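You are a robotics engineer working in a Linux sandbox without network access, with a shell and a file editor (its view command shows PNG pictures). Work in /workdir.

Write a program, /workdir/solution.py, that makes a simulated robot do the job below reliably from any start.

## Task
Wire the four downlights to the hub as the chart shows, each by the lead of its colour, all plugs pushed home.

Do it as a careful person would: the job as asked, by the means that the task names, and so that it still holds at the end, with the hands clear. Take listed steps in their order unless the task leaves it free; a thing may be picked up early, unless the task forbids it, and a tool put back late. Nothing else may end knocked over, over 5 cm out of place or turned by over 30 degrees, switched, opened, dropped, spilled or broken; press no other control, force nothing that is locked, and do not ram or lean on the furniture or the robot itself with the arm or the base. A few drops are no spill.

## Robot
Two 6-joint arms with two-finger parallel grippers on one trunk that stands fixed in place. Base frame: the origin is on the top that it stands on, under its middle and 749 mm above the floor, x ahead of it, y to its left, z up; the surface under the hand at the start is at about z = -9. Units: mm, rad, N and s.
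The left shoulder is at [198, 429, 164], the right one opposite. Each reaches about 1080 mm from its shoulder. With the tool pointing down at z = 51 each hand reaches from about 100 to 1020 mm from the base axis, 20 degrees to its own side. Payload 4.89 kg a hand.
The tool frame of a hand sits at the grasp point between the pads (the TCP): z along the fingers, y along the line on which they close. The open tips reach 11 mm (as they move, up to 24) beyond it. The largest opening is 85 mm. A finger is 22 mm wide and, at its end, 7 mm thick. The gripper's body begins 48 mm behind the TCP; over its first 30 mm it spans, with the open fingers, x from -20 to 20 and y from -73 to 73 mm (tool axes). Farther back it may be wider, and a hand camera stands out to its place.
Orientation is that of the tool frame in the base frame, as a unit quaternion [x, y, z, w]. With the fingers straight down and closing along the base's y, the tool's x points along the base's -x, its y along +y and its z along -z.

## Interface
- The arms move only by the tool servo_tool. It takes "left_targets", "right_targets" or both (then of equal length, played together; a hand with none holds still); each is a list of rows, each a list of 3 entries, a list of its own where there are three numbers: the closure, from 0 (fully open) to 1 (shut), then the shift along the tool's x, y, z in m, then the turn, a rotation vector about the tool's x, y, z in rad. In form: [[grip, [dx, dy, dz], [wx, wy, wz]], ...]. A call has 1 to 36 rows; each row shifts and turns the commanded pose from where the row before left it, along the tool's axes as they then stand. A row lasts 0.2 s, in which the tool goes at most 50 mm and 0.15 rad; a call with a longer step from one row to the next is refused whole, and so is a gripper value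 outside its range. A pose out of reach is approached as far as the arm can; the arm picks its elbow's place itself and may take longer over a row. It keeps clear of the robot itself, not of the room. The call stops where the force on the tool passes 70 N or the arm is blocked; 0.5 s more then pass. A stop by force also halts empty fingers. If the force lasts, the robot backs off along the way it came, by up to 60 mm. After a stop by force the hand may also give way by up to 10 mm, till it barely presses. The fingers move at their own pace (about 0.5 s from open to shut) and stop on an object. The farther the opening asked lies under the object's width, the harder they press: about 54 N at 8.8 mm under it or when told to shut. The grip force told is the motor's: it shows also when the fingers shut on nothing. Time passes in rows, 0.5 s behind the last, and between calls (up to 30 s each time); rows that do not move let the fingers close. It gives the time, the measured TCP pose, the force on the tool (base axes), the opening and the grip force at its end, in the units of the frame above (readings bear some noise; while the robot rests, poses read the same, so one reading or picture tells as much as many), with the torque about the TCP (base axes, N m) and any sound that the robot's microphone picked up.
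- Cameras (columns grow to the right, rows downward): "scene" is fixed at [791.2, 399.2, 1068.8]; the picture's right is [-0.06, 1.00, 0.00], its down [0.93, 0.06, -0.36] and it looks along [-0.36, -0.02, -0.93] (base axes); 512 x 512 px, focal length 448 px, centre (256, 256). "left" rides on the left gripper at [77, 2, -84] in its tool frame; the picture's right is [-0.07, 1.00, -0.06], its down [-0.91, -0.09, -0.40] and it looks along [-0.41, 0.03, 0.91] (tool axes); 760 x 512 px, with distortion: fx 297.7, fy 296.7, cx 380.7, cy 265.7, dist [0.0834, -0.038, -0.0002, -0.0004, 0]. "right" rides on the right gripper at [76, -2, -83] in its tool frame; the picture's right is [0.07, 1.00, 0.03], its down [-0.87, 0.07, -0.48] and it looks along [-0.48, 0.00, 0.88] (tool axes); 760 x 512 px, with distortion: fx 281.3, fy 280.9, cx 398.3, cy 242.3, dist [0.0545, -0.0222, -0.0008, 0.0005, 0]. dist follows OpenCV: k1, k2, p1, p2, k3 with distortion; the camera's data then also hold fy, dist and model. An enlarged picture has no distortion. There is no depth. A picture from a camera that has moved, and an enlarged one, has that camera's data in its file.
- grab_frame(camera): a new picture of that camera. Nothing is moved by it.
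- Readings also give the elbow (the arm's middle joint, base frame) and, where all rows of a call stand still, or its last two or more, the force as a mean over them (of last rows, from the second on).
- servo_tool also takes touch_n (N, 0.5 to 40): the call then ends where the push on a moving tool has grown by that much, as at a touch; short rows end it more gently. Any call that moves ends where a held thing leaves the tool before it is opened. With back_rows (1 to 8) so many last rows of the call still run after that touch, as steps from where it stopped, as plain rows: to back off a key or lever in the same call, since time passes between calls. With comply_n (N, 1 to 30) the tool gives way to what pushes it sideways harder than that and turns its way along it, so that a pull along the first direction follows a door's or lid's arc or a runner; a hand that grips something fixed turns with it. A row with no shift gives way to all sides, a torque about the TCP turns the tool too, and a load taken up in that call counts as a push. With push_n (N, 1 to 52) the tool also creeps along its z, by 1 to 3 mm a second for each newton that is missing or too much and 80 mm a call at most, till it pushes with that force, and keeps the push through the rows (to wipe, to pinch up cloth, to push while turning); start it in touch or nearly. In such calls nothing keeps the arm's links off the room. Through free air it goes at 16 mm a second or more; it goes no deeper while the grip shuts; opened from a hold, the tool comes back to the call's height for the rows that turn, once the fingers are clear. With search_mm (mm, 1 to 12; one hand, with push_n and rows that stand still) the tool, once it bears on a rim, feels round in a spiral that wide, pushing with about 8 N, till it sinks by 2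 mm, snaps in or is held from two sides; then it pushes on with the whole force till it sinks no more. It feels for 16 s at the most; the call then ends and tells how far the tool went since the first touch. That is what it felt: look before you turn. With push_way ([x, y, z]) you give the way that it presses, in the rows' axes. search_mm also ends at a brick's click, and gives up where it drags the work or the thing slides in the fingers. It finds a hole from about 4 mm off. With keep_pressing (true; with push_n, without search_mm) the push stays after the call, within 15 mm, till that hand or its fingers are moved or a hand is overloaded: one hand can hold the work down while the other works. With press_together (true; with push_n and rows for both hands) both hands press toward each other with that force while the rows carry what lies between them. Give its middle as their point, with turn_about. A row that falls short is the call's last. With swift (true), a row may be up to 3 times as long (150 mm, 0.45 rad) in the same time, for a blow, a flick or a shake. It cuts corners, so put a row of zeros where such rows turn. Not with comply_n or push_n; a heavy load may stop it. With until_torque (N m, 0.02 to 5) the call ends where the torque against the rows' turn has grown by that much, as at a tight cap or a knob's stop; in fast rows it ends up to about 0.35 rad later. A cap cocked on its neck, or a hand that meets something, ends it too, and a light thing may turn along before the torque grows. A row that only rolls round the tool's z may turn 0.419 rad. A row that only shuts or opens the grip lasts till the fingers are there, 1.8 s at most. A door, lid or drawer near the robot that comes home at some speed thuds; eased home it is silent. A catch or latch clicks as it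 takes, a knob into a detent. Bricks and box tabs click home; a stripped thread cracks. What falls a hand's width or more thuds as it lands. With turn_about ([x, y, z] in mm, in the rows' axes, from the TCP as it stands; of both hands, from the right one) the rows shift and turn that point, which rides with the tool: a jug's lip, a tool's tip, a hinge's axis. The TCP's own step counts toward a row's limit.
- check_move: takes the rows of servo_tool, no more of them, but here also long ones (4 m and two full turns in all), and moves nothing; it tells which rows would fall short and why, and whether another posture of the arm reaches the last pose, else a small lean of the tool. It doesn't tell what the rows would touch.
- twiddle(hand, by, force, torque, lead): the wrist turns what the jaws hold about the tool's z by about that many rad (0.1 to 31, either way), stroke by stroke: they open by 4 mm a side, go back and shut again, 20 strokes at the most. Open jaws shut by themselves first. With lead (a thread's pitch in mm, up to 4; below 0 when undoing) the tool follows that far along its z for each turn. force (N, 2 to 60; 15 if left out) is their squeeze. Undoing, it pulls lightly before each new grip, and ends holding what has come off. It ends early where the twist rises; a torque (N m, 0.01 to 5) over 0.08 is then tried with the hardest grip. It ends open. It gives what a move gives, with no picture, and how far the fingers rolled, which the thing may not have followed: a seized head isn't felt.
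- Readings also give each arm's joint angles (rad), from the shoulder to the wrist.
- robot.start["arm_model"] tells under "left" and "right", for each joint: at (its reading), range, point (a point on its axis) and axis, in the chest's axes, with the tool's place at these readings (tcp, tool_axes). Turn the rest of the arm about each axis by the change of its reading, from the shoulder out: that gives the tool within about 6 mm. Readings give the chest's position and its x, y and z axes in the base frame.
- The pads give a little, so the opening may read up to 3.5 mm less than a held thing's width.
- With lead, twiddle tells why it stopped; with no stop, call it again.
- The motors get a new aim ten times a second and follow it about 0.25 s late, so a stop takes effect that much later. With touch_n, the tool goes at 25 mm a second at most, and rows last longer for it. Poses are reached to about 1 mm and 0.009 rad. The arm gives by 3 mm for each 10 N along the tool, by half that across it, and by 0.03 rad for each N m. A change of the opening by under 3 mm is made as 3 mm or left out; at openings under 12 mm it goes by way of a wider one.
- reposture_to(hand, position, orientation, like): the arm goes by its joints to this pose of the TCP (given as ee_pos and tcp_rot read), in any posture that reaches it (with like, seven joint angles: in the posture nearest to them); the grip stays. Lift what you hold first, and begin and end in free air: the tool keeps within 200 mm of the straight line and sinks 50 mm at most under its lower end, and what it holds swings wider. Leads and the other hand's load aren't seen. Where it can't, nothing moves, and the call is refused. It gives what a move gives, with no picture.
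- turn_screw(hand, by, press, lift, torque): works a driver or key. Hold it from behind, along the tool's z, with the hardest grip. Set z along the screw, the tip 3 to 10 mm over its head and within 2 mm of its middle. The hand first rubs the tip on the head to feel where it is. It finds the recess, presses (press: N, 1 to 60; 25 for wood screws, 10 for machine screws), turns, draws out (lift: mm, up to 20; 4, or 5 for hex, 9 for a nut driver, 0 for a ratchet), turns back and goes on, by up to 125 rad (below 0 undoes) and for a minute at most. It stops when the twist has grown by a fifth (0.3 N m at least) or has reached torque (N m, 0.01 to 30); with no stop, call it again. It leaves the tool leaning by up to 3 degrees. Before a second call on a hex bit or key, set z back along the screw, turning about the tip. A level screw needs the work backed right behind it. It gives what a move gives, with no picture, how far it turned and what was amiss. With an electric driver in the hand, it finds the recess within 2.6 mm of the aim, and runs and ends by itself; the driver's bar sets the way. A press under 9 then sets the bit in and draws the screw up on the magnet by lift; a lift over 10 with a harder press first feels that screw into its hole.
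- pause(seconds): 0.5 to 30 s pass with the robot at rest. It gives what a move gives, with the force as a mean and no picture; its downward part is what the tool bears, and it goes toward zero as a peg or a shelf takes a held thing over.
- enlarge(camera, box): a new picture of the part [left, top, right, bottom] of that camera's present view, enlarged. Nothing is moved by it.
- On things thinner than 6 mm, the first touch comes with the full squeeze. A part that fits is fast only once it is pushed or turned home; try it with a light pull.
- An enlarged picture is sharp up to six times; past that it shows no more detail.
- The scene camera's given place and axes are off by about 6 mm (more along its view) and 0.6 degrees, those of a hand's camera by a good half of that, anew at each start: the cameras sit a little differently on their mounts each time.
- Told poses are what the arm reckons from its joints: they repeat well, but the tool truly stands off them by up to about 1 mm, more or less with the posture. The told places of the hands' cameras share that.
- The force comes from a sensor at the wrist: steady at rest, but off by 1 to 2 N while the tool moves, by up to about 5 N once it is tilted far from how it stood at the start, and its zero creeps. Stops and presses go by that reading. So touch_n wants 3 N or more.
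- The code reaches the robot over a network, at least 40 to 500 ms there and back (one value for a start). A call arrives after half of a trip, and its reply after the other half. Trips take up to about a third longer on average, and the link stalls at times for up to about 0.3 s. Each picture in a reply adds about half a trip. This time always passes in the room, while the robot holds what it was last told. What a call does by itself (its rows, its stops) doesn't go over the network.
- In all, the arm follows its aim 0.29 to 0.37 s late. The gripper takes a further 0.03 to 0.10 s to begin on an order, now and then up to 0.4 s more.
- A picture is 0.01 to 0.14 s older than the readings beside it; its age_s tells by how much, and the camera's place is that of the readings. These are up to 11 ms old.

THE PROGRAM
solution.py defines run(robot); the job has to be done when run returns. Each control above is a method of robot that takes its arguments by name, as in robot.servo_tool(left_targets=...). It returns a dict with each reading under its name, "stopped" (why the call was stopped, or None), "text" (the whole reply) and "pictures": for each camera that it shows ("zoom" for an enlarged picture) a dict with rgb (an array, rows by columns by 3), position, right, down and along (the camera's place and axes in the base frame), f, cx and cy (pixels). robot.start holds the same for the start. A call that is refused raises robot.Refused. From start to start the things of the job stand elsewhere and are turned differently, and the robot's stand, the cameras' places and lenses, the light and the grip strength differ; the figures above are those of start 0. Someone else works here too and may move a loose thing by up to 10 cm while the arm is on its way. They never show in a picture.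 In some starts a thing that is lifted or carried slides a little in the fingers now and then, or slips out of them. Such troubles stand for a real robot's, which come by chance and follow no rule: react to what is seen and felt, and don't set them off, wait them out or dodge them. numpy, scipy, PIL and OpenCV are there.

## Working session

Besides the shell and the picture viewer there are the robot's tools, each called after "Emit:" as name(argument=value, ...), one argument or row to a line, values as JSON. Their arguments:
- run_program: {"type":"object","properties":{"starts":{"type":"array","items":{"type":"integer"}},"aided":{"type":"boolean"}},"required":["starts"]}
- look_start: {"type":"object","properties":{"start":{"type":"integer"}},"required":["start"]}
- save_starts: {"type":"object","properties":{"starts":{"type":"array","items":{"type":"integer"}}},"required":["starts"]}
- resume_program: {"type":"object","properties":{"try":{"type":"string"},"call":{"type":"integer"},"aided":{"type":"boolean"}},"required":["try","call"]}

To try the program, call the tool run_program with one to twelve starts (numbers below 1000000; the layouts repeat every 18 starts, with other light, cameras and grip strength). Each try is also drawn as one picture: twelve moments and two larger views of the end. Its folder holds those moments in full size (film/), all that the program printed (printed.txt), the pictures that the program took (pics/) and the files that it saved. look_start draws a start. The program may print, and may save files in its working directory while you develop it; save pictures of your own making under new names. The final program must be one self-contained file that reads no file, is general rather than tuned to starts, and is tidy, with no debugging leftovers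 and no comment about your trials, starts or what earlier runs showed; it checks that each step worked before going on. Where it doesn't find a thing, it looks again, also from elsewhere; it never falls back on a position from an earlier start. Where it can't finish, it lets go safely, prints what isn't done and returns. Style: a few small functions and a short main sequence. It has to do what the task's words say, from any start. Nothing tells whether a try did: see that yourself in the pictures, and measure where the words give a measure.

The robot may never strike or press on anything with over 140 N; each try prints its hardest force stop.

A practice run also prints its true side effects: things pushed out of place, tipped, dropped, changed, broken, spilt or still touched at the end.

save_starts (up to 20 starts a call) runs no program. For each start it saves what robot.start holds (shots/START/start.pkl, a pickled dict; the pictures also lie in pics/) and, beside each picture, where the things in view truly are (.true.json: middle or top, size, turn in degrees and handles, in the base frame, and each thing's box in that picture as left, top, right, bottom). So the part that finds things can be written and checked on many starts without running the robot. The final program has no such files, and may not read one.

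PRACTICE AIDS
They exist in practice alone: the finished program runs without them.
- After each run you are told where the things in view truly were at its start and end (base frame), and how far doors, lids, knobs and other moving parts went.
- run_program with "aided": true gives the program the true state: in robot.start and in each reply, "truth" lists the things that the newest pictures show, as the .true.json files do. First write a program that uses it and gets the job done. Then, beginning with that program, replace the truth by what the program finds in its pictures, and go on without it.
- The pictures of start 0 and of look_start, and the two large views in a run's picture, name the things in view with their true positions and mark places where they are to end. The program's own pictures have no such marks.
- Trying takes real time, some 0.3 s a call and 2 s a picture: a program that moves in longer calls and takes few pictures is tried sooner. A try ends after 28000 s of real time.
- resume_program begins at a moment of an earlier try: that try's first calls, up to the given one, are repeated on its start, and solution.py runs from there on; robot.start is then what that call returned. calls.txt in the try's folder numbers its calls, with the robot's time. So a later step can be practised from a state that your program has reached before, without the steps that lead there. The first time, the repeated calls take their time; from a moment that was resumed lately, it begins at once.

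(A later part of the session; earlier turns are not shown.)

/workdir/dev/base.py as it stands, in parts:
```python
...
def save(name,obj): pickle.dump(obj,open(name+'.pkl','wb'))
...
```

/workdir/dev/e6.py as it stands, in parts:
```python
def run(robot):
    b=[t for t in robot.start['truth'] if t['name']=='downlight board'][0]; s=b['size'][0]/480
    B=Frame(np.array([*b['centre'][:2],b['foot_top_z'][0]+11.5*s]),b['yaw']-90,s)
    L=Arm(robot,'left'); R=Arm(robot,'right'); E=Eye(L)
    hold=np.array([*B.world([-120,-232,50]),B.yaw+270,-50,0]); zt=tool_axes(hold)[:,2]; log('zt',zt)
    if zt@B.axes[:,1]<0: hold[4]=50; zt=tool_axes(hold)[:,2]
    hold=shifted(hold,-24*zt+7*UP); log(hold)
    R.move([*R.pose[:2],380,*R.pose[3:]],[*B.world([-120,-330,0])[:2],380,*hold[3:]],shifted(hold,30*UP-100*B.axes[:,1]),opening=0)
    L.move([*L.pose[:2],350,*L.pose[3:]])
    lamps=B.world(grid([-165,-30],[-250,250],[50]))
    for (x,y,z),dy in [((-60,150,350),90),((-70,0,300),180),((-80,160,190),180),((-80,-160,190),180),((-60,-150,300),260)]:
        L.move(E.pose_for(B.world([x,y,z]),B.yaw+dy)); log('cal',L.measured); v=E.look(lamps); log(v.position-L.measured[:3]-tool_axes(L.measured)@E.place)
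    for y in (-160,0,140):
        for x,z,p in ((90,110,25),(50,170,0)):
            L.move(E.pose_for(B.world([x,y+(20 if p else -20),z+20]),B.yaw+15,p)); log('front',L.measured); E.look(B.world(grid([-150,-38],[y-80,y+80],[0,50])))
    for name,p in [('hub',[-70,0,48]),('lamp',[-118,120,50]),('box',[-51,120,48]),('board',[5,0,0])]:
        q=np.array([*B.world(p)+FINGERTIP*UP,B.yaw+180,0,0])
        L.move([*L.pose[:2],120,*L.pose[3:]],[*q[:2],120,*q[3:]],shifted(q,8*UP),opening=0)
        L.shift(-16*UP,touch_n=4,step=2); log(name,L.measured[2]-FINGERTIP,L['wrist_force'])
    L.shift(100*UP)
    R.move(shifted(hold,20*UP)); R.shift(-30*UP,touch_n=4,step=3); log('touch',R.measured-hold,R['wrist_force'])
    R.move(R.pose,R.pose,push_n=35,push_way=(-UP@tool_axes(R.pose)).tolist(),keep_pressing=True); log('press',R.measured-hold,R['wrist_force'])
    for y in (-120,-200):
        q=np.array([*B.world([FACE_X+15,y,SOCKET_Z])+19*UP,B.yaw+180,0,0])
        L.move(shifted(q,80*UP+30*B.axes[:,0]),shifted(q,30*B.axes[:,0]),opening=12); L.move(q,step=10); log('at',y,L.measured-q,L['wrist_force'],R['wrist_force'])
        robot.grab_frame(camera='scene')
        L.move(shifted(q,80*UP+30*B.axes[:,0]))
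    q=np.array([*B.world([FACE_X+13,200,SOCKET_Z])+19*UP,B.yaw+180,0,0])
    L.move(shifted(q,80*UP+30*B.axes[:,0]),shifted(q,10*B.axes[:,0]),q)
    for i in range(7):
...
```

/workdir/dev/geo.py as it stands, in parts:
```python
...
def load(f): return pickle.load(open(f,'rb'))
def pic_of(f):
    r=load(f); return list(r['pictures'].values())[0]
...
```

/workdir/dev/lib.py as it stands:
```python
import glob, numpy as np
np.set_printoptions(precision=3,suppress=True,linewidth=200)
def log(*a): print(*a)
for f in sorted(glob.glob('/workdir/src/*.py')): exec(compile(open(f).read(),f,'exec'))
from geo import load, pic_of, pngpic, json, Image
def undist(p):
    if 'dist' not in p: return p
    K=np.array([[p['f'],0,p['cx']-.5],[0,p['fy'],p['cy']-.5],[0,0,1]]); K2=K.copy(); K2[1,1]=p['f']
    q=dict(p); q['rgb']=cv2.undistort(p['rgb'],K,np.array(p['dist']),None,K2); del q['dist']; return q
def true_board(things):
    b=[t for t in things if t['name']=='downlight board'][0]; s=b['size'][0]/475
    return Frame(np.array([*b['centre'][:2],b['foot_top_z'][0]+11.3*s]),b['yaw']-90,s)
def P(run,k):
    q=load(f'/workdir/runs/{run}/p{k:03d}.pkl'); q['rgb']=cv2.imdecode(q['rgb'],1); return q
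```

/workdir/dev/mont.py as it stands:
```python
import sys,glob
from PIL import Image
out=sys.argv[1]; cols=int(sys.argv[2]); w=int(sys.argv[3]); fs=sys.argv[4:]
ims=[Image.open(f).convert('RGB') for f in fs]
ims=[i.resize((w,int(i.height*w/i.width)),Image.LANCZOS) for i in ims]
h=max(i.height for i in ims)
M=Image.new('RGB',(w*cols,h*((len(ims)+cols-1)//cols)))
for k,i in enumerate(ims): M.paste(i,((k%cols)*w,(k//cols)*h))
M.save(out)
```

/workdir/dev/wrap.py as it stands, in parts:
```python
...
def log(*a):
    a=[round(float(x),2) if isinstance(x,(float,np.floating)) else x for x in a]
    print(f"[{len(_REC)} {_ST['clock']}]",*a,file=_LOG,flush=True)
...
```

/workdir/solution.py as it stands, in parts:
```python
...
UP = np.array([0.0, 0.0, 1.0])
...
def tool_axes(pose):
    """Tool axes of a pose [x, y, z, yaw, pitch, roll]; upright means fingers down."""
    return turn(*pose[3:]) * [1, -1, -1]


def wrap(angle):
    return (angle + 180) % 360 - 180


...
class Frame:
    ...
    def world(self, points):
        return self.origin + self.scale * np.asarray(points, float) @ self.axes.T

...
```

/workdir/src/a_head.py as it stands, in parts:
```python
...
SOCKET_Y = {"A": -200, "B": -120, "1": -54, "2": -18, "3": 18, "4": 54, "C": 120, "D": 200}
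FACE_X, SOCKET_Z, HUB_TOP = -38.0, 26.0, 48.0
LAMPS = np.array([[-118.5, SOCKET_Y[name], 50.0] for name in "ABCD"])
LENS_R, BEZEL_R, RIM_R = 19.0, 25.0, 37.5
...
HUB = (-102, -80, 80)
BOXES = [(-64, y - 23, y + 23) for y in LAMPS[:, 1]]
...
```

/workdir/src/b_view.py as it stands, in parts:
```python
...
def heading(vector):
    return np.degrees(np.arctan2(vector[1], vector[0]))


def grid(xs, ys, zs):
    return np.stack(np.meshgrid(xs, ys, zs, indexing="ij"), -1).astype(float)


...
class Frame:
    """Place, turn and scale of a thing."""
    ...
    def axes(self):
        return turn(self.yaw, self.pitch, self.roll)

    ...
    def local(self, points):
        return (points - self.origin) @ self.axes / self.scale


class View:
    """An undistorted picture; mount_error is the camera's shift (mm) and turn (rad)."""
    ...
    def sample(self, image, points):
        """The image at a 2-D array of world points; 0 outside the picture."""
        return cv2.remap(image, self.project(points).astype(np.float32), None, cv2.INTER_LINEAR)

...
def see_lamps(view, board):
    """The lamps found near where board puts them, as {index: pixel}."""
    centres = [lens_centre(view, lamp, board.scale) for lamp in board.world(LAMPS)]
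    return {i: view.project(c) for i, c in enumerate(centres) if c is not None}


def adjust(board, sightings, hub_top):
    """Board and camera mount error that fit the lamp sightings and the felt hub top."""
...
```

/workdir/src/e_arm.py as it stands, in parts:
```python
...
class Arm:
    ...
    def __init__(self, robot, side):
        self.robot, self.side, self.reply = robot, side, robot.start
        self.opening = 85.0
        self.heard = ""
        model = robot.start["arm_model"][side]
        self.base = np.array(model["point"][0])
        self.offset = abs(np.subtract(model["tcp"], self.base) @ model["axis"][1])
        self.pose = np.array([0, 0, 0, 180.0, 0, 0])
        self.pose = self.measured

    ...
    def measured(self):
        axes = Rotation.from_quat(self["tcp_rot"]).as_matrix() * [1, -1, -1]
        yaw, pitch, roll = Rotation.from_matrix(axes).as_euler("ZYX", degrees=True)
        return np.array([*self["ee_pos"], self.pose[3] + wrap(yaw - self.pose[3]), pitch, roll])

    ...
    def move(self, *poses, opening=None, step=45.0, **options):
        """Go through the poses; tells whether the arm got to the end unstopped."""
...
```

Emit:
run_program(
  starts=[0,5],
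  aided=true,
)

```text
start 0: the program ran to its end; ended at 77 s after 57 calls; force stops 0; side effects: none; picture: runs/008_start0/film.png
truly, at the start (base frame, mm): blue lead middle [519.0, 339.0, 5.0]; blue plug middle [656.0, 216.0, 9.0], turned -7.0 degrees; blue plug middle [362.0, 432.0, 9.0], turned 166.0 degrees; yellow lead middle [544.0, 409.0, 5.0]; yellow plug middle [681.0, 290.0, 9.0], turned -52.0 degrees; yellow plug middle [418.0, 544.0, 9.0], turned -116.0 degrees; red lead middle [574.0, 416.0, 4.0]; red plug middle [654.0, 268.0, 10.0], turned 103.0 degrees; red plug middle [435.0, 462.0, 9.0], turned 173.0 degrees; green lead middle [472.0, 343.0, 5.0]; green plug middle [604.0, 217.0, 9.0], turned 164.0 degrees; green plug middle [341.0, 471.0, 9.0], turned 9.0 degrees; wiring chart middle [325.0, 11.0, 122.0], turned 138.0 degrees; downlight board middle [463.0, 307.0, 22.0], turned 136.0 degrees
truly, at the end (base frame, mm): blue lead middle [519.0, 339.0, 5.0]; blue plug middle [656.0, 216.0, 9.0], turned 7.0 degrees; blue plug middle [362.0, 433.0, 9.0], turned 163.0 degrees; yellow lead middle [544.0, 409.0, 5.0]; yellow plug middle [681.0, 290.0, 9.0], turned -3.0 degrees; yellow plug middle [418.0, 544.0, 9.0], turned 49.0 degrees; red lead middle [575.0, 416.0, 4.0]; red plug middle [654.0, 268.0, 10.0], turned 102.0 degrees; red plug middle [434.0, 462.0, 9.0], turned 176.0 degrees; green lead middle [472.0, 343.0, 5.0]; green plug middle [604.0, 217.0, 9.0], turned 156.0 degrees; green plug middle [341.0, 471.0, 9.0], turned -33.0 degrees; wiring chart middle [325.0, 11.0, 122.0], turned 138.0 degrees; downlight board middle [463.0, 307.0, 22.0], turned 136.0 degrees

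start 5: the program ran to its end; ended at 98 s after 57 calls; force stops 0; side effects: none; picture: runs/008_start5/film.png
truly, at the start (base frame, mm): blue lead middle [533.0, 271.0, 15.0]; blue plug middle [637.0, 150.0, 18.0], turned 108.0 degrees; blue plug middle [433.0, 386.0, 18.0], turned -164.0 degrees; yellow lead middle [564.0, 335.0, 15.0]; yellow plug middle [680.0, 201.0, 18.0], turned 108.0 degrees; yellow plug middle [461.0, 490.0, 18.0], turned 102.0 degrees; red lead middle [559.0, 310.0, 15.0]; red plug middle [640.0, 182.0, 18.0], turned 112.0 degrees; red plug middle [449.0, 451.0, 18.0], turned 132.0 degrees; green lead middle [498.0, 262.0, 15.0]; green plug middle [572.0, 100.0, 18.0], turned 128.0 degrees; green plug middle [367.0, 379.0, 18.0], turned 131.0 degrees; wiring chart middle [298.0, 2.0, 123.0], turned 132.0 degrees; downlight board middle [472.0, 241.0, 32.0], turned 127.0 degrees
truly, at the end (base frame, mm): blue lead middle [533.0, 271.0, 15.0]; blue plug middle [637.0, 150.0, 18.0], turned 106.0 degrees; blue plug middle [432.0, 386.0, 18.0], turned -125.0 degrees; yellow lead middle [564.0, 335.0, 15.0]; yellow plug middle [680.0, 201.0, 18.0], turned 108.0 degrees; yellow plug middle [461.0, 490.0, 18.0], turned 129.0 degrees; red lead middle [559.0, 310.0, 15.0]; red plug middle [640.0, 182.0, 18.0], turned 110.0 degrees; red plug middle [449.0, 451.0, 18.0], turned -162.0 degrees; green lead middle [498.0, 263.0, 15.0]; green plug middle [572.0, 100.0, 18.0], turned 130.0 degrees; green plug middle [367.0, 380.0, 18.0], turned -128.0 degrees; wiring chart middle [298.0, 2.0, 123.0], turned 132.0 degrees; downlight board middle [472.0, 242.0, 32.0], turned 127.0 degrees
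```

```bash
cd /workdir; for D in runs/008*; do cat $D/log.txt | grep -v -e front -e ' cal'; done
```

```text
[0 0] zt [ 0.55 -0.53 -0.64]
[0 0] [560.97  43.14  75.82 316.    50.     0.  ]
[4 12.7] [-0.29 -0.19  0.39]
[6 16.6] [ 0.02 -0.01  0.17]
[8 18.7] [-0.28  0.13  0.1 ]
[10 21.1] [0.05 0.18 0.15]
[12 23.9] [ 0.09 -0.11  0.36]
[15 34.0]   > left hand out of reach, approached as far as the arm can: row 9 (row 9: joint 6 at its end (1 is at the should
[16 34.9]   > left hand out of reach, approached as far as the arm can: row 1 (row 1: joint 6 at its end (1 is at the should
[18 35.9]   > left hand out of reach, approached as far as the arm can: row 1 (row 1: joint 6 at its end (1 is at the should
[20 37.0]   > left hand out of reach, approached as far as the arm can: row 1 (row 1: joint 6 at its end (1 is at the should
[21 37.9]   > left hand out of reach, approached as far as the arm can: row 1 (row 1: joint 6 at its end (1 is at the should
[23 38.9]   > left hand out of reach, approached as far as the arm can: row 1 (row 1: joint 6 at its end (1 is at the should
[25 39.9]   > left hand out of reach, approached as far as the arm can: row 1 (row 1: joint 6 at its end (1 is at the should
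[26 40.9]   > left hand out of reach, approached as far as the arm can: row 1 (row 1: joint 6 at its end (1 is at the should
[28 42.7]   > left hand out of reach, approached as far as the arm can: row 2 (row 2: joint 6 at its end (1 is at the should
[29 45.0] hub 79.4 [ 0.   1.5 -0.5]
[30 46.2]   > left hand out of reach, approached as far as the arm can: row 2 (row 2: joint 6 at its end (1 is at the should
[31 48.5] lamp 79.6 [ 0.1  0.9 -0.2]
[32 49.6]   > left hand out of reach, approached as far as the arm can: row 2 (row 2: joint 6 at its end (1 is at the should
[33 51.9] box 79.2 [-0.3  1.  -0.2]
[34 53.1]   > left hand out of reach, approached as far as the arm can: row 2 (row 2: joint 6 at its end (1 is at the should
[35 55.4] board 79.6 [ 0.   1.3 -0.4]
[38 60.7]   > stopped in row 10 (right hand): the force on the tool changed by as much as was asked; the commanded pose now 
[38 60.7] touch [ 0.63  0.16 -4.42  0.05 -0.15 -0.09] [ 1.2 -1.4 -0.4]
[39 61.8] press [ 2.83 -1.84 -7.82  0.36  0.26  0.43] [ 3.  -6.2 18.3]
[40 62.8]   > left hand out of reach, approached as far as the arm can: row 1 (row 1: joint 6 at its end (1 is at the should
[41 63.7]   > left hand out of reach, approached as far as the arm can: row 1 (row 1: joint 6 at its end (1 is at the should
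[41 63.7] at -120 [ 33.53 -39.74 154.25 124.72  18.96   4.39] [ 0.1  1.1 -0.9] [ 3.  -6.2 18.3]
[43 64.7]   > left hand out of reach, approached as far as the arm can: row 1 (row 1: joint 6 at its end (1 is at the should
[44 65.6]   > left hand out of reach, approached as far as the arm can: row 1 (row 1: joint 6 at its end (1 is at the should
[45 66.5]   > left hand out of reach, approached as far as the arm can: row 1 (row 1: joint 6 at its end (1 is at the should
[45 66.5] at -200 [-25.26  13.04 153.15 124.09  18.65   5.6 ] [-0.2  1.4 -0.7] [ 3.  -6.2 18.3]
[47 67.5]   > left hand out of reach, approached as far as the arm can: row 1 (row 1: joint 6 at its end (1 is at the should
[48 68.5]   > left hand out of reach, approached as far as the arm can: row 1 (row 1: joint 6 at its end (1 is at the should
[49 69.4] push D [  -8.89 -378.49  152.35] [ 1.58  1.39 -0.4 ] [-2.38 -6.46 18.3 ]
[50 70.3] push D [ -11.57 -378.3   151.75] [ 1.08  0.9  -0.6 ] [-2.38 -6.46 18.3 ]
[51 71.2] push D [ -13.2  -378.2   152.25] [ 1.5   0.75 -0.5 ] [-2.38 -6.46 18.3 ]
[52 72.1] push D [ -15.6  -378.16  151.95] [ 1.    0.69 -0.9 ] [-2.38 -6.46 18.3 ]
[53 73.2] push D [ -17.58 -378.26  151.85] [ 1.15  0.83 -0.9 ] [-2.38 -6.46 18.3 ]
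[54 74.1] push D [ -19.69 -377.52  152.15] [ 0.72  0.84 -0.5 ] [-2.38 -6.46 18.3 ]
[55 75.0] push D [ -21.76 -378.26  151.65] [ 1.    0.55 -0.7 ] [-2.38 -6.46 18.3 ]
[56 76.0]   > left hand out of reach, approached as far as the arm can: row 1 (row 1: joint 6 at its end (1 is at the should
[57 77.1] cpu 0.52
[0 0] zt [ 0.46 -0.61 -0.64]
[0 0] [529.13 -44.6   87.13 307.    50.     0.  ]
[4 10.8] [0.56 0.4  0.33]
[6 14.9] [-0.46  0.2   0.44]
[8 17.6] [-0.03 -0.47 -0.17]
[10 20.9] [-0.08  0.42  0.21]
[12 24.6] [-0.14 -0.28  0.08]
[15 36.4]   > left hand out of reach, approached as far as the arm can: row 9 (row 9: joint 6 at its end (1 is at the should
[16 37.7]   > left hand out of reach, approached as far as the arm can: row 1 (row 1: joint 6 at its end (1 is at the should
[18 39.7]   > left hand out of reach, approached as far as the arm can: row 1 (row 1: joint 6 at its end (1 is at the should
[20 41.6]   > left hand out of reach, approached as far as the arm can: row 1 (row 1: joint 6 at its end (1 is at the should
[21 42.9]   > left hand out of reach, approached as far as the arm can: row 1 (row 1: joint 6 at its end (1 is at the should
[23 44.8]   > left hand out of reach, approached as far as the arm can: row 1 (row 1: joint 6 at its end (1 is at the should
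[25 46.7]   > left hand out of reach, approached as far as the arm can: row 1 (row 1: joint 6 at its end (1 is at the should
[26 48.0]   > left hand out of reach, approached as far as the arm can: row 1 (row 1: joint 6 at its end (1 is at the should
[28 50.8]   > left hand out of reach, approached as far as the arm can: row 2 (row 2: joint 6 at its end (1 is at the should
[29 53.5] hub 79.8 [ 0.3 -0.1  1.1]
[30 55.0]   > left hand out of reach, approached as far as the arm can: row 2 (row 2: joint 6 at its end (1 is at the should
[31 57.7] lamp 79.5 [0.3 0.3 0.9]
[32 59.2]   > left hand out of reach, approached as far as the arm can: row 2 (row 2: joint 6 at its end (1 is at the should
[33 61.9] box 79.9 [0.2 0.8 0.6]
[34 63.4]   > left hand out of reach, approached as far as the arm can: row 2 (row 2: joint 6 at its end (1 is at the should
[35 66.1] board 80.0 [0.5 0.  0.5]
[38 72.5]   > stopped in row 10 (right hand): the force on the tool changed by as much as was asked; the commanded pose now 
[38 72.5] touch [ 0.47 -0.2  -3.83  0.06 -0.22 -0.08] [-1.5 -2.1  3.5]
[39 74.0] press [ 2.87 -2.4  -7.63  0.26 -0.08  0.35] [-1.6 -7.9 20.7]
[40 76.0]   > left hand out of reach, approached as far as the arm can: row 1 (row 1: joint 6 at its end (1 is at the should
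[41 77.3]   > left hand out of reach, approached as far as the arm can: row 1 (row 1: joint 6 at its end (1 is at the should
[41 77.3] at -120 [ 31.65 -48.61 144.25 125.33  18.92   3.97] [ 0.9 -0.2  0.5] [-1.6 -7.9 20.7]
[43 79.2]   > left hand out of reach, approached as far as the arm can: row 1 (row 1: joint 6 at its end (1 is at the should
[44 80.5]   > left hand out of reach, approached as far as the arm can: row 1 (row 1: joint 6 at its end (1 is at the should
[45 81.8]   > left hand out of reach, approached as far as the arm can: row 1 (row 1: joint 6 at its end (1 is at the should
[45 81.8] at -200 [-20.11  15.51 142.05 124.25  18.49   5.28] [0.2 0.2 0.3] [-1.6 -7.9 20.7]
[47 83.7]   > left hand out of reach, approached as far as the arm can: row 1 (row 1: joint 6 at its end (1 is at the should
[48 85.0]   > left hand out of reach, approached as far as the arm can: row 1 (row 1: joint 6 at its end (1 is at the should
[49 86.3] push D [  -7.84 -395.8   141.75] [ 0.54 -0.28  0.  ] [-6.03 -5.35 20.7 ]
[50 87.6] push D [ -10.08 -395.61  142.05] [-0.  -0.5  0.6] [-6.03 -5.35 20.7 ]
[51 88.9] push D [ -11.94 -396.09  141.15] [ 0.6 -0.2  0.5] [-6.03 -5.35 20.7 ]
[52 90.2] push D [ -13.98 -395.81  141.85] [ 0.56 -0.42  0.8 ] [-6.03 -5.35 20.7 ]
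[53 91.5] push D [ -15.78 -395.7   141.15] [ 0.48 -0.36  0.3 ] [-6.03 -5.35 20.7 ]
[54 92.8] push D [ -18.   -396.16  141.35] [ 0.82 -0.24  0.2 ] [-6.03 -5.35 20.7 ]
[55 95.0] push D [ -20.06 -395.23  140.75] [ 0.1 -0.2  0.4] [-6.03 -5.35 20.7 ]
[56 96.3]   > left hand out of reach, approached as far as the arm can: row 1 (row 1: joint 6 at its end (1 is at the should
[57 97.8] cpu 0.52
```

```bash
cd /workdir; python3 - <<'EOF'
s=open('src/e_arm.py').read()
s=s.replace("        self.pose = np.array([0, 0, 0, 180.0, 0, 0])\n","")
s=s.replace("""        return np.array([*self["ee_pos"], self.pose[3] + wrap(yaw - self.pose[3]), pitch, roll])""","""        joints = np.degrees(self["joint angles"])
        wound = 180 + (joints[-1] - joints[0]) * (1 if self.side == "left" else -1)
        return np.array([*self["ee_pos"], wound + wrap(yaw - wound), pitch, roll])""")
open('src/e_arm.py','w').write(s)
s=open('dev/e6.py').read()
s=s.replace("B.world([-120,-232,50])","B.world([-120,-228,50])").replace("-24*zt+7*UP","-tool_axes(hold)@[11,0,24]").replace("R.move(R.pose,R.pose,push_n","R.move(*[R.pose]*8,push_n").replace("; log(v.position-L.measured[:3]-tool_axes(L.measured)@E.place)","")
open('dev/e6.py','w').write(s)
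EOF
cat src/*.py dev/e6.py dev/wrap.py > solution.py
```

```text
(no output)
```

Emit:
run_program(
  starts=[5],
  aided=true,
)

```text
start 5: the program ran to its end; ended at 104 s after 54 calls; force stops 0; side effects: none; picture: runs/009_start5/film.png
truly, at the start (base frame, mm): blue lead middle [533.0, 271.0, 15.0]; blue plug middle [637.0, 150.0, 18.0], turned 108.0 degrees; blue plug middle [433.0, 386.0, 18.0], turned -164.0 degrees; yellow lead middle [564.0, 335.0, 15.0]; yellow plug middle [680.0, 201.0, 18.0], turned 108.0 degrees; yellow plug middle [461.0, 490.0, 18.0], turned 102.0 degrees; red lead middle [559.0, 310.0, 15.0]; red plug middle [640.0, 182.0, 18.0], turned 112.0 degrees; red plug middle [449.0, 451.0, 18.0], turned 132.0 degrees; green lead middle [498.0, 262.0, 15.0]; green plug middle [572.0, 100.0, 18.0], turned 128.0 degrees; green plug middle [367.0, 379.0, 18.0], turned 131.0 degrees; wiring chart middle [298.0, 2.0, 123.0], turned 132.0 degrees; downlight board middle [472.0, 241.0, 32.0], turned 127.0 degrees
truly, at the end (base frame, mm): blue lead middle [530.0, 272.0, 15.0]; blue plug middle [636.0, 150.0, 18.0], turned 116.0 degrees; blue plug middle [428.0, 386.0, 18.0], turned -166.0 degrees; yellow lead middle [560.0, 335.0, 15.0]; yellow plug middle [678.0, 203.0, 19.0], turned 108.0 degrees; yellow plug middle [456.0, 490.0, 18.0], turned 50.0 degrees; red lead middle [556.0, 311.0, 15.0]; red plug middle [638.0, 182.0, 18.0], turned 97.0 degrees; red plug middle [444.0, 451.0, 18.0], turned 71.0 degrees; green lead middle [494.0, 263.0, 15.0]; green plug middle [571.0, 100.0, 18.0], turned 133.0 degrees; green plug middle [362.0, 378.0, 18.0], turned 102.0 degrees; wiring chart middle [298.0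, 2.0, 123.0], turned 132.0 degrees; downlight board middle [469.0, 241.0, 32.0], turned 128.0 degrees
```

```bash
cd /workdir; for D in runs/009*; do cat $D/log.txt | grep -v -e front -e ' cal' -e 'changed by as' | head -30; done;  python3 dev/mont.py v/m.png 2 450 $(ls runs/009*/pics/*scene.png | tail -n 2)
```

```text
[0 0] zt [ 0.46 -0.61 -0.64]
[0 0] [522.34 -35.59  88.56 307.    50.     0.  ]
[26 53.5] hub 65.0 [0.4 0.4 1.2]
[28 58.0] lamp 65.0 [-0.2  0.4  1.1]
[30 61.8] box 65.2 [-0.1  0.1  1. ]
[32 66.6] board 11.3 [0.3 0.7 1.4]
[35 72.7] touch [-0.34 -0.11  0.34  0.09  0.01  0.1 ] [-2.8 -0.9  4.1]
[36 75.4] press [-0.14 -0.51  0.04  0.23  0.93  0.29] [-11.5  -2.9  37. ]
[38 79.3] at -120 [ 0.35  0.39  0.25 -0.02  0.07  0.15] [0.1 0.4 0.4] [-11.5  -2.9  37. ]
[42 85.2] at -200 [ 0.19  0.41 -0.25 -0.02  0.15 -0.07] [0.3 0.  0.5] [-11.5  -2.9  37. ]
[46 92.3] push D [-1.42  0.55  0.75] [ 1.02 -0.14  0.  ] [-10.93   4.6   37.  ]
[47 93.6] push D [-2.7   0.01  0.85] [ 4.28  0.03 -0.9 ] [-10.93   4.6   37.  ]
[48 94.9] push D [-2.72  0.15  0.85] [12.   -2.03 -3.5 ] [-10.93   4.6   37.  ]
[49 96.3] push D [-3.54  0.39  1.05] [15.94 -2.12 -3.7 ] [-10.93   4.6   37.  ]
[50 97.6] push D [-4.68  0.37  1.25] [18.56  0.54 -0.9 ] [-10.93   4.6   37.  ]
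[51 98.9] push D [-6.32  0.86  1.45] [18.4   1.66 -0.7 ] [-10.93   4.6   37.  ]
[52 100.1] push D [-8.2   1.02  1.85] [18.96  1.74 -0.9 ] [-10.93   4.6   37.  ]
[54 103.3] cpu 0.51
```

View /workdir/v/m.png

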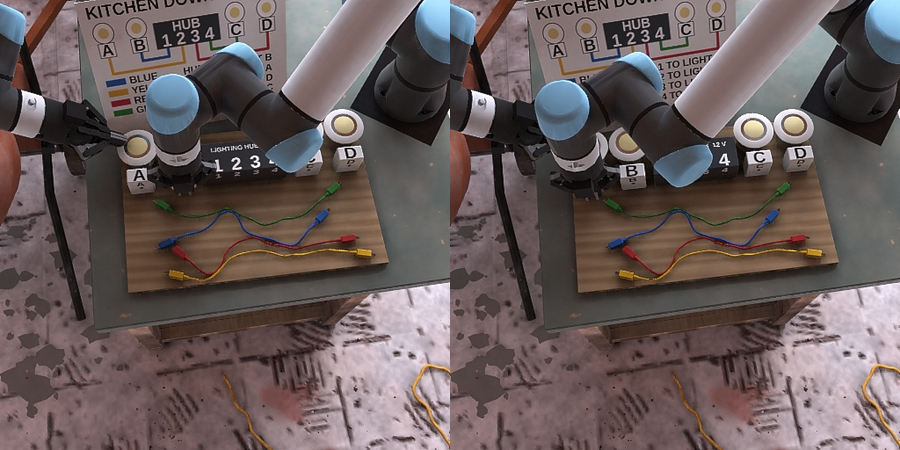

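```bash
cd /workdir; sed -i 's/^FACE_X, SOCKET_Z, HUB_TOP = .*/FACE_X, SOCKET_Z, HUB_TOP = -38.0, 26.0, 50.7/; s/SOCKET_Y\[name\], 50.0\]/SOCKET_Y[name], HUB_TOP]/' src/a_head.py
sed -i 's#/475#/480#; s/11.3\*s/11.4*s/' dev/lib.py
cat > dev/t2.py <<'EOF'
from lib import *
import lib
run='009_start5'
ks=sorted(int(f[-7:-4]) for f in glob.glob(f'runs/{run}/p[0-9]*.pkl'))[:11]
ps=[P(run,k) for k in ks]; T=true_board(ps[0]['truth']); print(T)
S=[(p,see_lamps(View(p),T)) for p in ps]; print([list(s[1]) for s in S])
b,e=adjust(T,S[:5],65.2)
b,e=adjust(T,S,65.2)
ims=[]
for p in ps[5:]:
    v=View(p,e); y=b.local(v.position)[1]; y=min((-160,0,160),key=lambda t:abs(t-y))
    pts=grid(FACE_X,np.arange(y-75,y+75,.2),np.arange(56,-4,-.2))[0].transpose(1,0,2)
    im=np.clip(v.sample(v.rgb,b.world(pts))*1.3,0,255).astype('uint8')
    for sy in SOCKET_Y.values():
        c=(int((sy-y+75)*5),int((56-SOCKET_Z)*5)); cv2.drawMarker(im,c,(255,0,255),cv2.MARKER_CROSS,20)
    for z in (0,50.7): cv2.line(im,(0,int((56-z)*5)),(750,int((56-z)*5)),(255,0,255))
    ims.append(im)
top=np.vstack([np.hstack(ims[i:i+2]) for i in (0,2,4)])
v=View(ps[1],e); pts=grid(np.arange(-165,-25,1/3),np.arange(-250,250,1/3),50.7)[:,:,0]
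im=np.clip(v.sample(v.rgb,b.world(pts)),0,255).astype('uint8')
for bx,l,r in [HUB]+BOXES: cv2.rectangle(im,(int((l+250)*3),int((bx+165)*3)),(int((r+250)*3),int((FACE_X+165)*3)),(255,0,255))
Image.fromarray(np.vstack([top,im])).save('v/m.png')
EOF
export PYTHONPATH=dev:$PYTHONPATH; python3 dev/t2.py
```

```text
Frame(origin=array([472.   , 241.   ,  11.994]), yaw=37.0, scale=1.0520833333333333, pitch=0.0, roll=0.0)
[[0, 1, 2, 3], [0, 1, 2, 3], [2, 3], [0, 1], [0, 1, 2, 3], [0], [0], [], [], [2], [2, 3]]
adjust [476.182 244.202  37.138   1.052   0.248   4.295  -1.125   0.004   0.002  -0.004] 0.3212994190968986 0.7956011526672133
adjust [476.12  244.254  37.137   1.053   0.466   4.299  -1.224   0.004   0.001  -0.004] 0.304237513198693 0.7684455196294883
```

View /workdir/v/m.png

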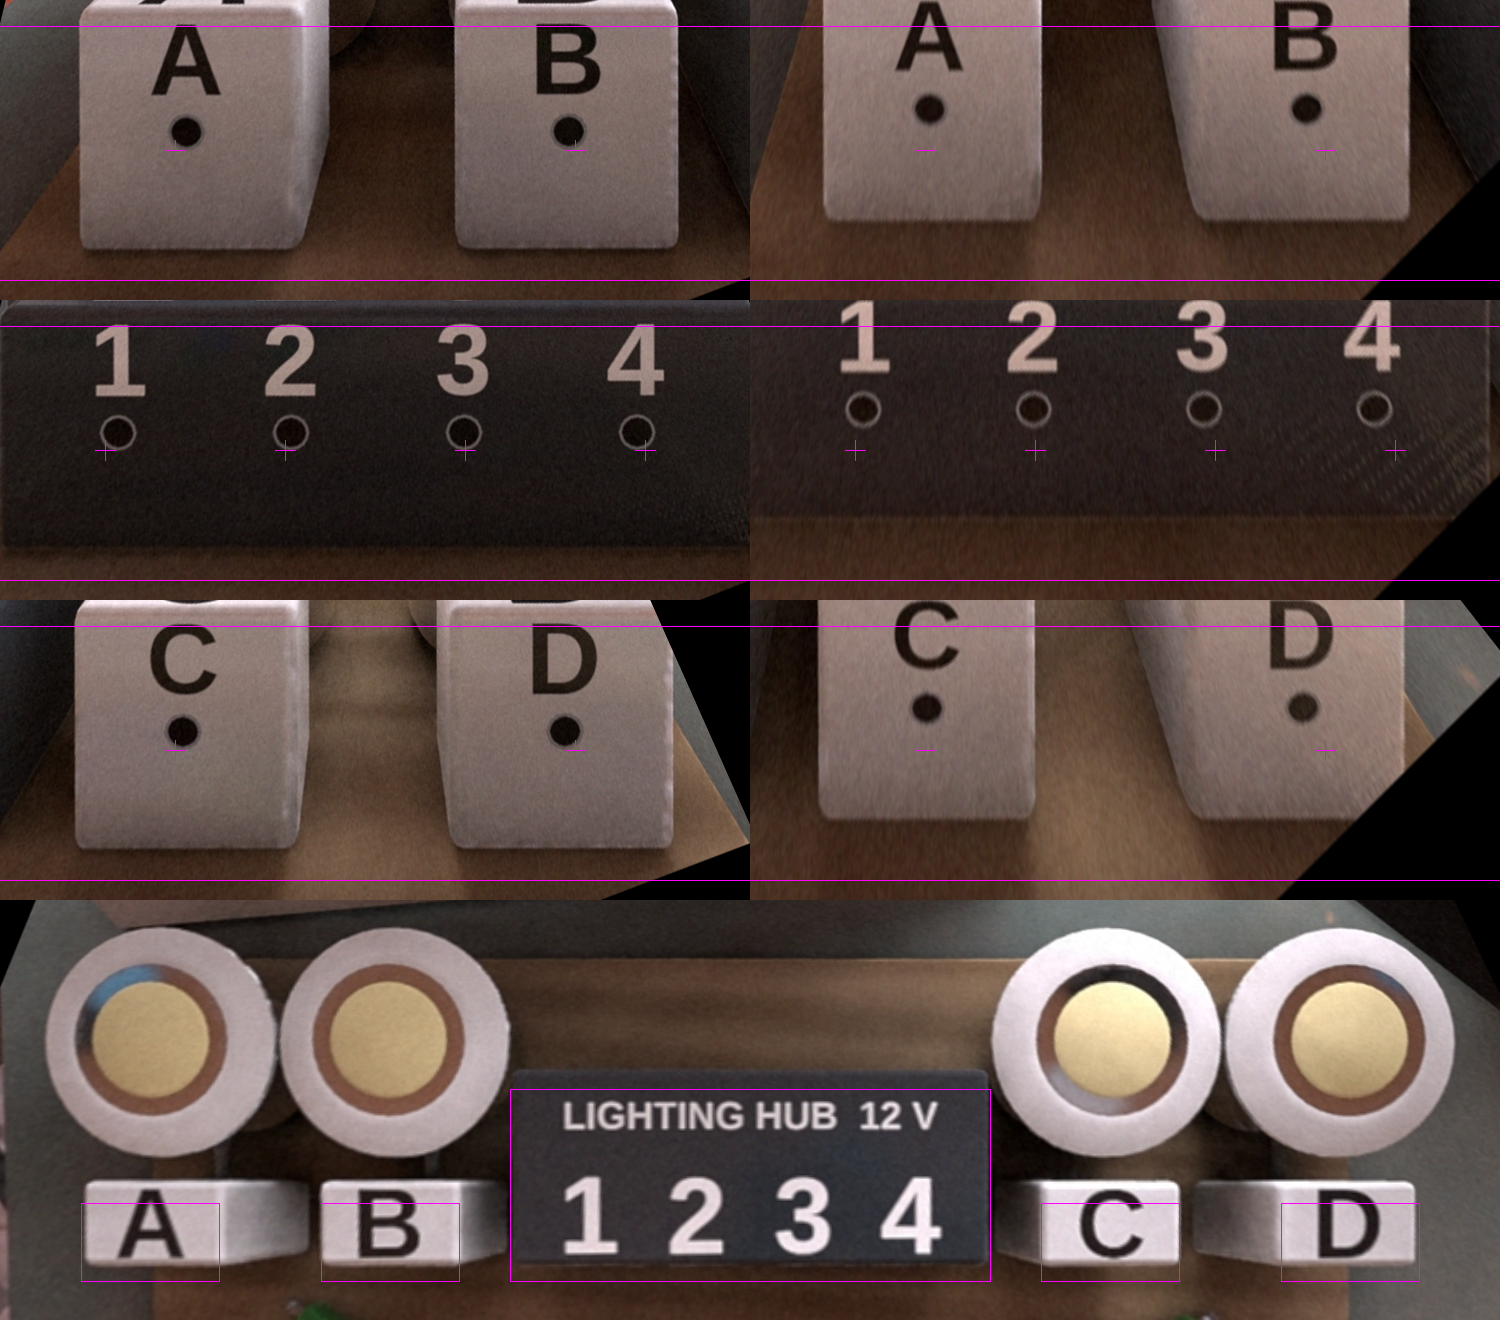

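```bash
cd /workdir; sed -i 's/\[\[-118.5, SOCKET_Y/[[-113.5, SOCKET_Y/' src/a_head.py
cat > dev/t3.py <<'EOF'
from lib import *
run='009_start5'
ks=sorted(int(f[-7:-4]) for f in glob.glob(f'runs/{run}/p[0-9]*.pkl'))[:11]
ps=[P(run,k) for k in ks]; T=true_board(ps[0]['truth'])
S=[(p,see_lamps(View(p),T)) for p in ps]
b,e=adjust(T,S,65.2)
for name,sy in SOCKET_Y.items():
    A=np.zeros((3,3)); r=np.zeros(3); k=5 if sy<-60 else 7 if sy<60 else 9
    for p in ps[k:k+2]:
        v=View(p,e); pts=b.world(grid(FACE_X,np.arange(sy-10,sy+10.01,.1),np.arange(16,36.01,.1))[0])
        rr=np.hypot(*np.mgrid[-38:39,-38:39])/10
        sc=cv2.matchTemplate(v.sample(v.rgb,pts).mean(-1),(rr>3).astype('float32'),cv2.TM_CCOEFF_NORMED); i,j=np.unravel_index(sc.argmax(),sc.shape)
        d=pts[i+38,j+38]-v.position; d/=np.linalg.norm(d); M=np.eye(3)-np.outer(d,d); A+=M; r+=M@v.position
    print(name,b.local(np.linalg.solve(A,r)))
ims=[]
for s in (9,19):
    T=true_board(load(f'runs/007_start{s}/v0.pkl')['truth'])
    S=[(p,see_lamps(View(p),T)) for p in [undist(pic_of(f'runs/007_start{s}/v{k}.pkl')) for k in range(5)]]
    b,e=adjust(T,S,T.origin[2]+HUB_TOP*T.scale); print(T.origin)
    for col,sg in (('red',-1),):
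      for j in (0,1):
        r=load(f'runs/007_start{s}/{col}{j}.pkl'); th=load(f'runs/007_start{s}/v0.pkl')['truth']; v=View(r['pictures']['zoom'],e)
        Pp=sorted([np.array(t['centre']) for t in th if t['name']==col+' plug'],key=lambda p:-sg*p@b.axes[:,1])[0]
        C=np.array([t['corners'] for t in th if t['name']==col+' lead'][0]); C=C[np.argmin(np.linalg.norm(C-Pp,axis=1))]
        F=Frame(Pp,heading(Pp-C),b.scale)
        im=np.clip(v.sample(v.rgb,F.world(grid(np.arange(-35,30,.1),np.arange(-12,12,.1),0)[:,:,0].transpose(1,0,2))),0,255).astype('uint8')
        for x in range(0,650,10): cv2.line(im,(x,0),(x,240 if x%50==0 else 8),(255,255,255))
        for y in range(0,240,10): cv2.line(im,(0,y),(650 if y%50==20 else 8,y),(255,255,255))
        ims.append(im); print('cam',F.local(v.position))
Image.fromarray(np.vstack([np.hstack(ims[:2]),np.hstack(ims[2:])])).save('v/m.png')
EOF
export PYTHONPATH=dev:$PYTHONPATH; python3 dev/t3.py
```

```text
adjust [471.923 241.077  37.138   1.053   0.469   4.297  -1.223   0.004   0.001  -0.004] 0.30447733229129953 0.7634152687851449
A [ -37.264 -199.911   25.94 ]
B [ -37.057 -120.728   26.253]
1 [-37.369 -54.     25.709]
2 [-37.226 -18.15   25.984]
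3 [-37.295  17.689  25.897]
4 [-37.293  53.542  25.941]
C [-36.97  120.395  26.438]
D [-36.99  199.348  26.524]
adjust [472.57  318.686  45.88    1.129   5.302   2.079  -0.26    0.005  -0.001  -0.002] 0.3733746942292079 0.8957017678965481
[472.    319.      6.873]
cam [  2.687  -0.169 153.881]
cam [ 73.526  -0.122 153.438]
adjust [467.042 289.575  43.77    1.135   2.962   4.459   2.102   0.001   0.005  -0.005] 0.3768919898300708 0.8300573493512073
[467.    290.      3.944]
cam [-11.452 -24.85  151.617]
cam [ 59.294 -25.439 151.092]
```

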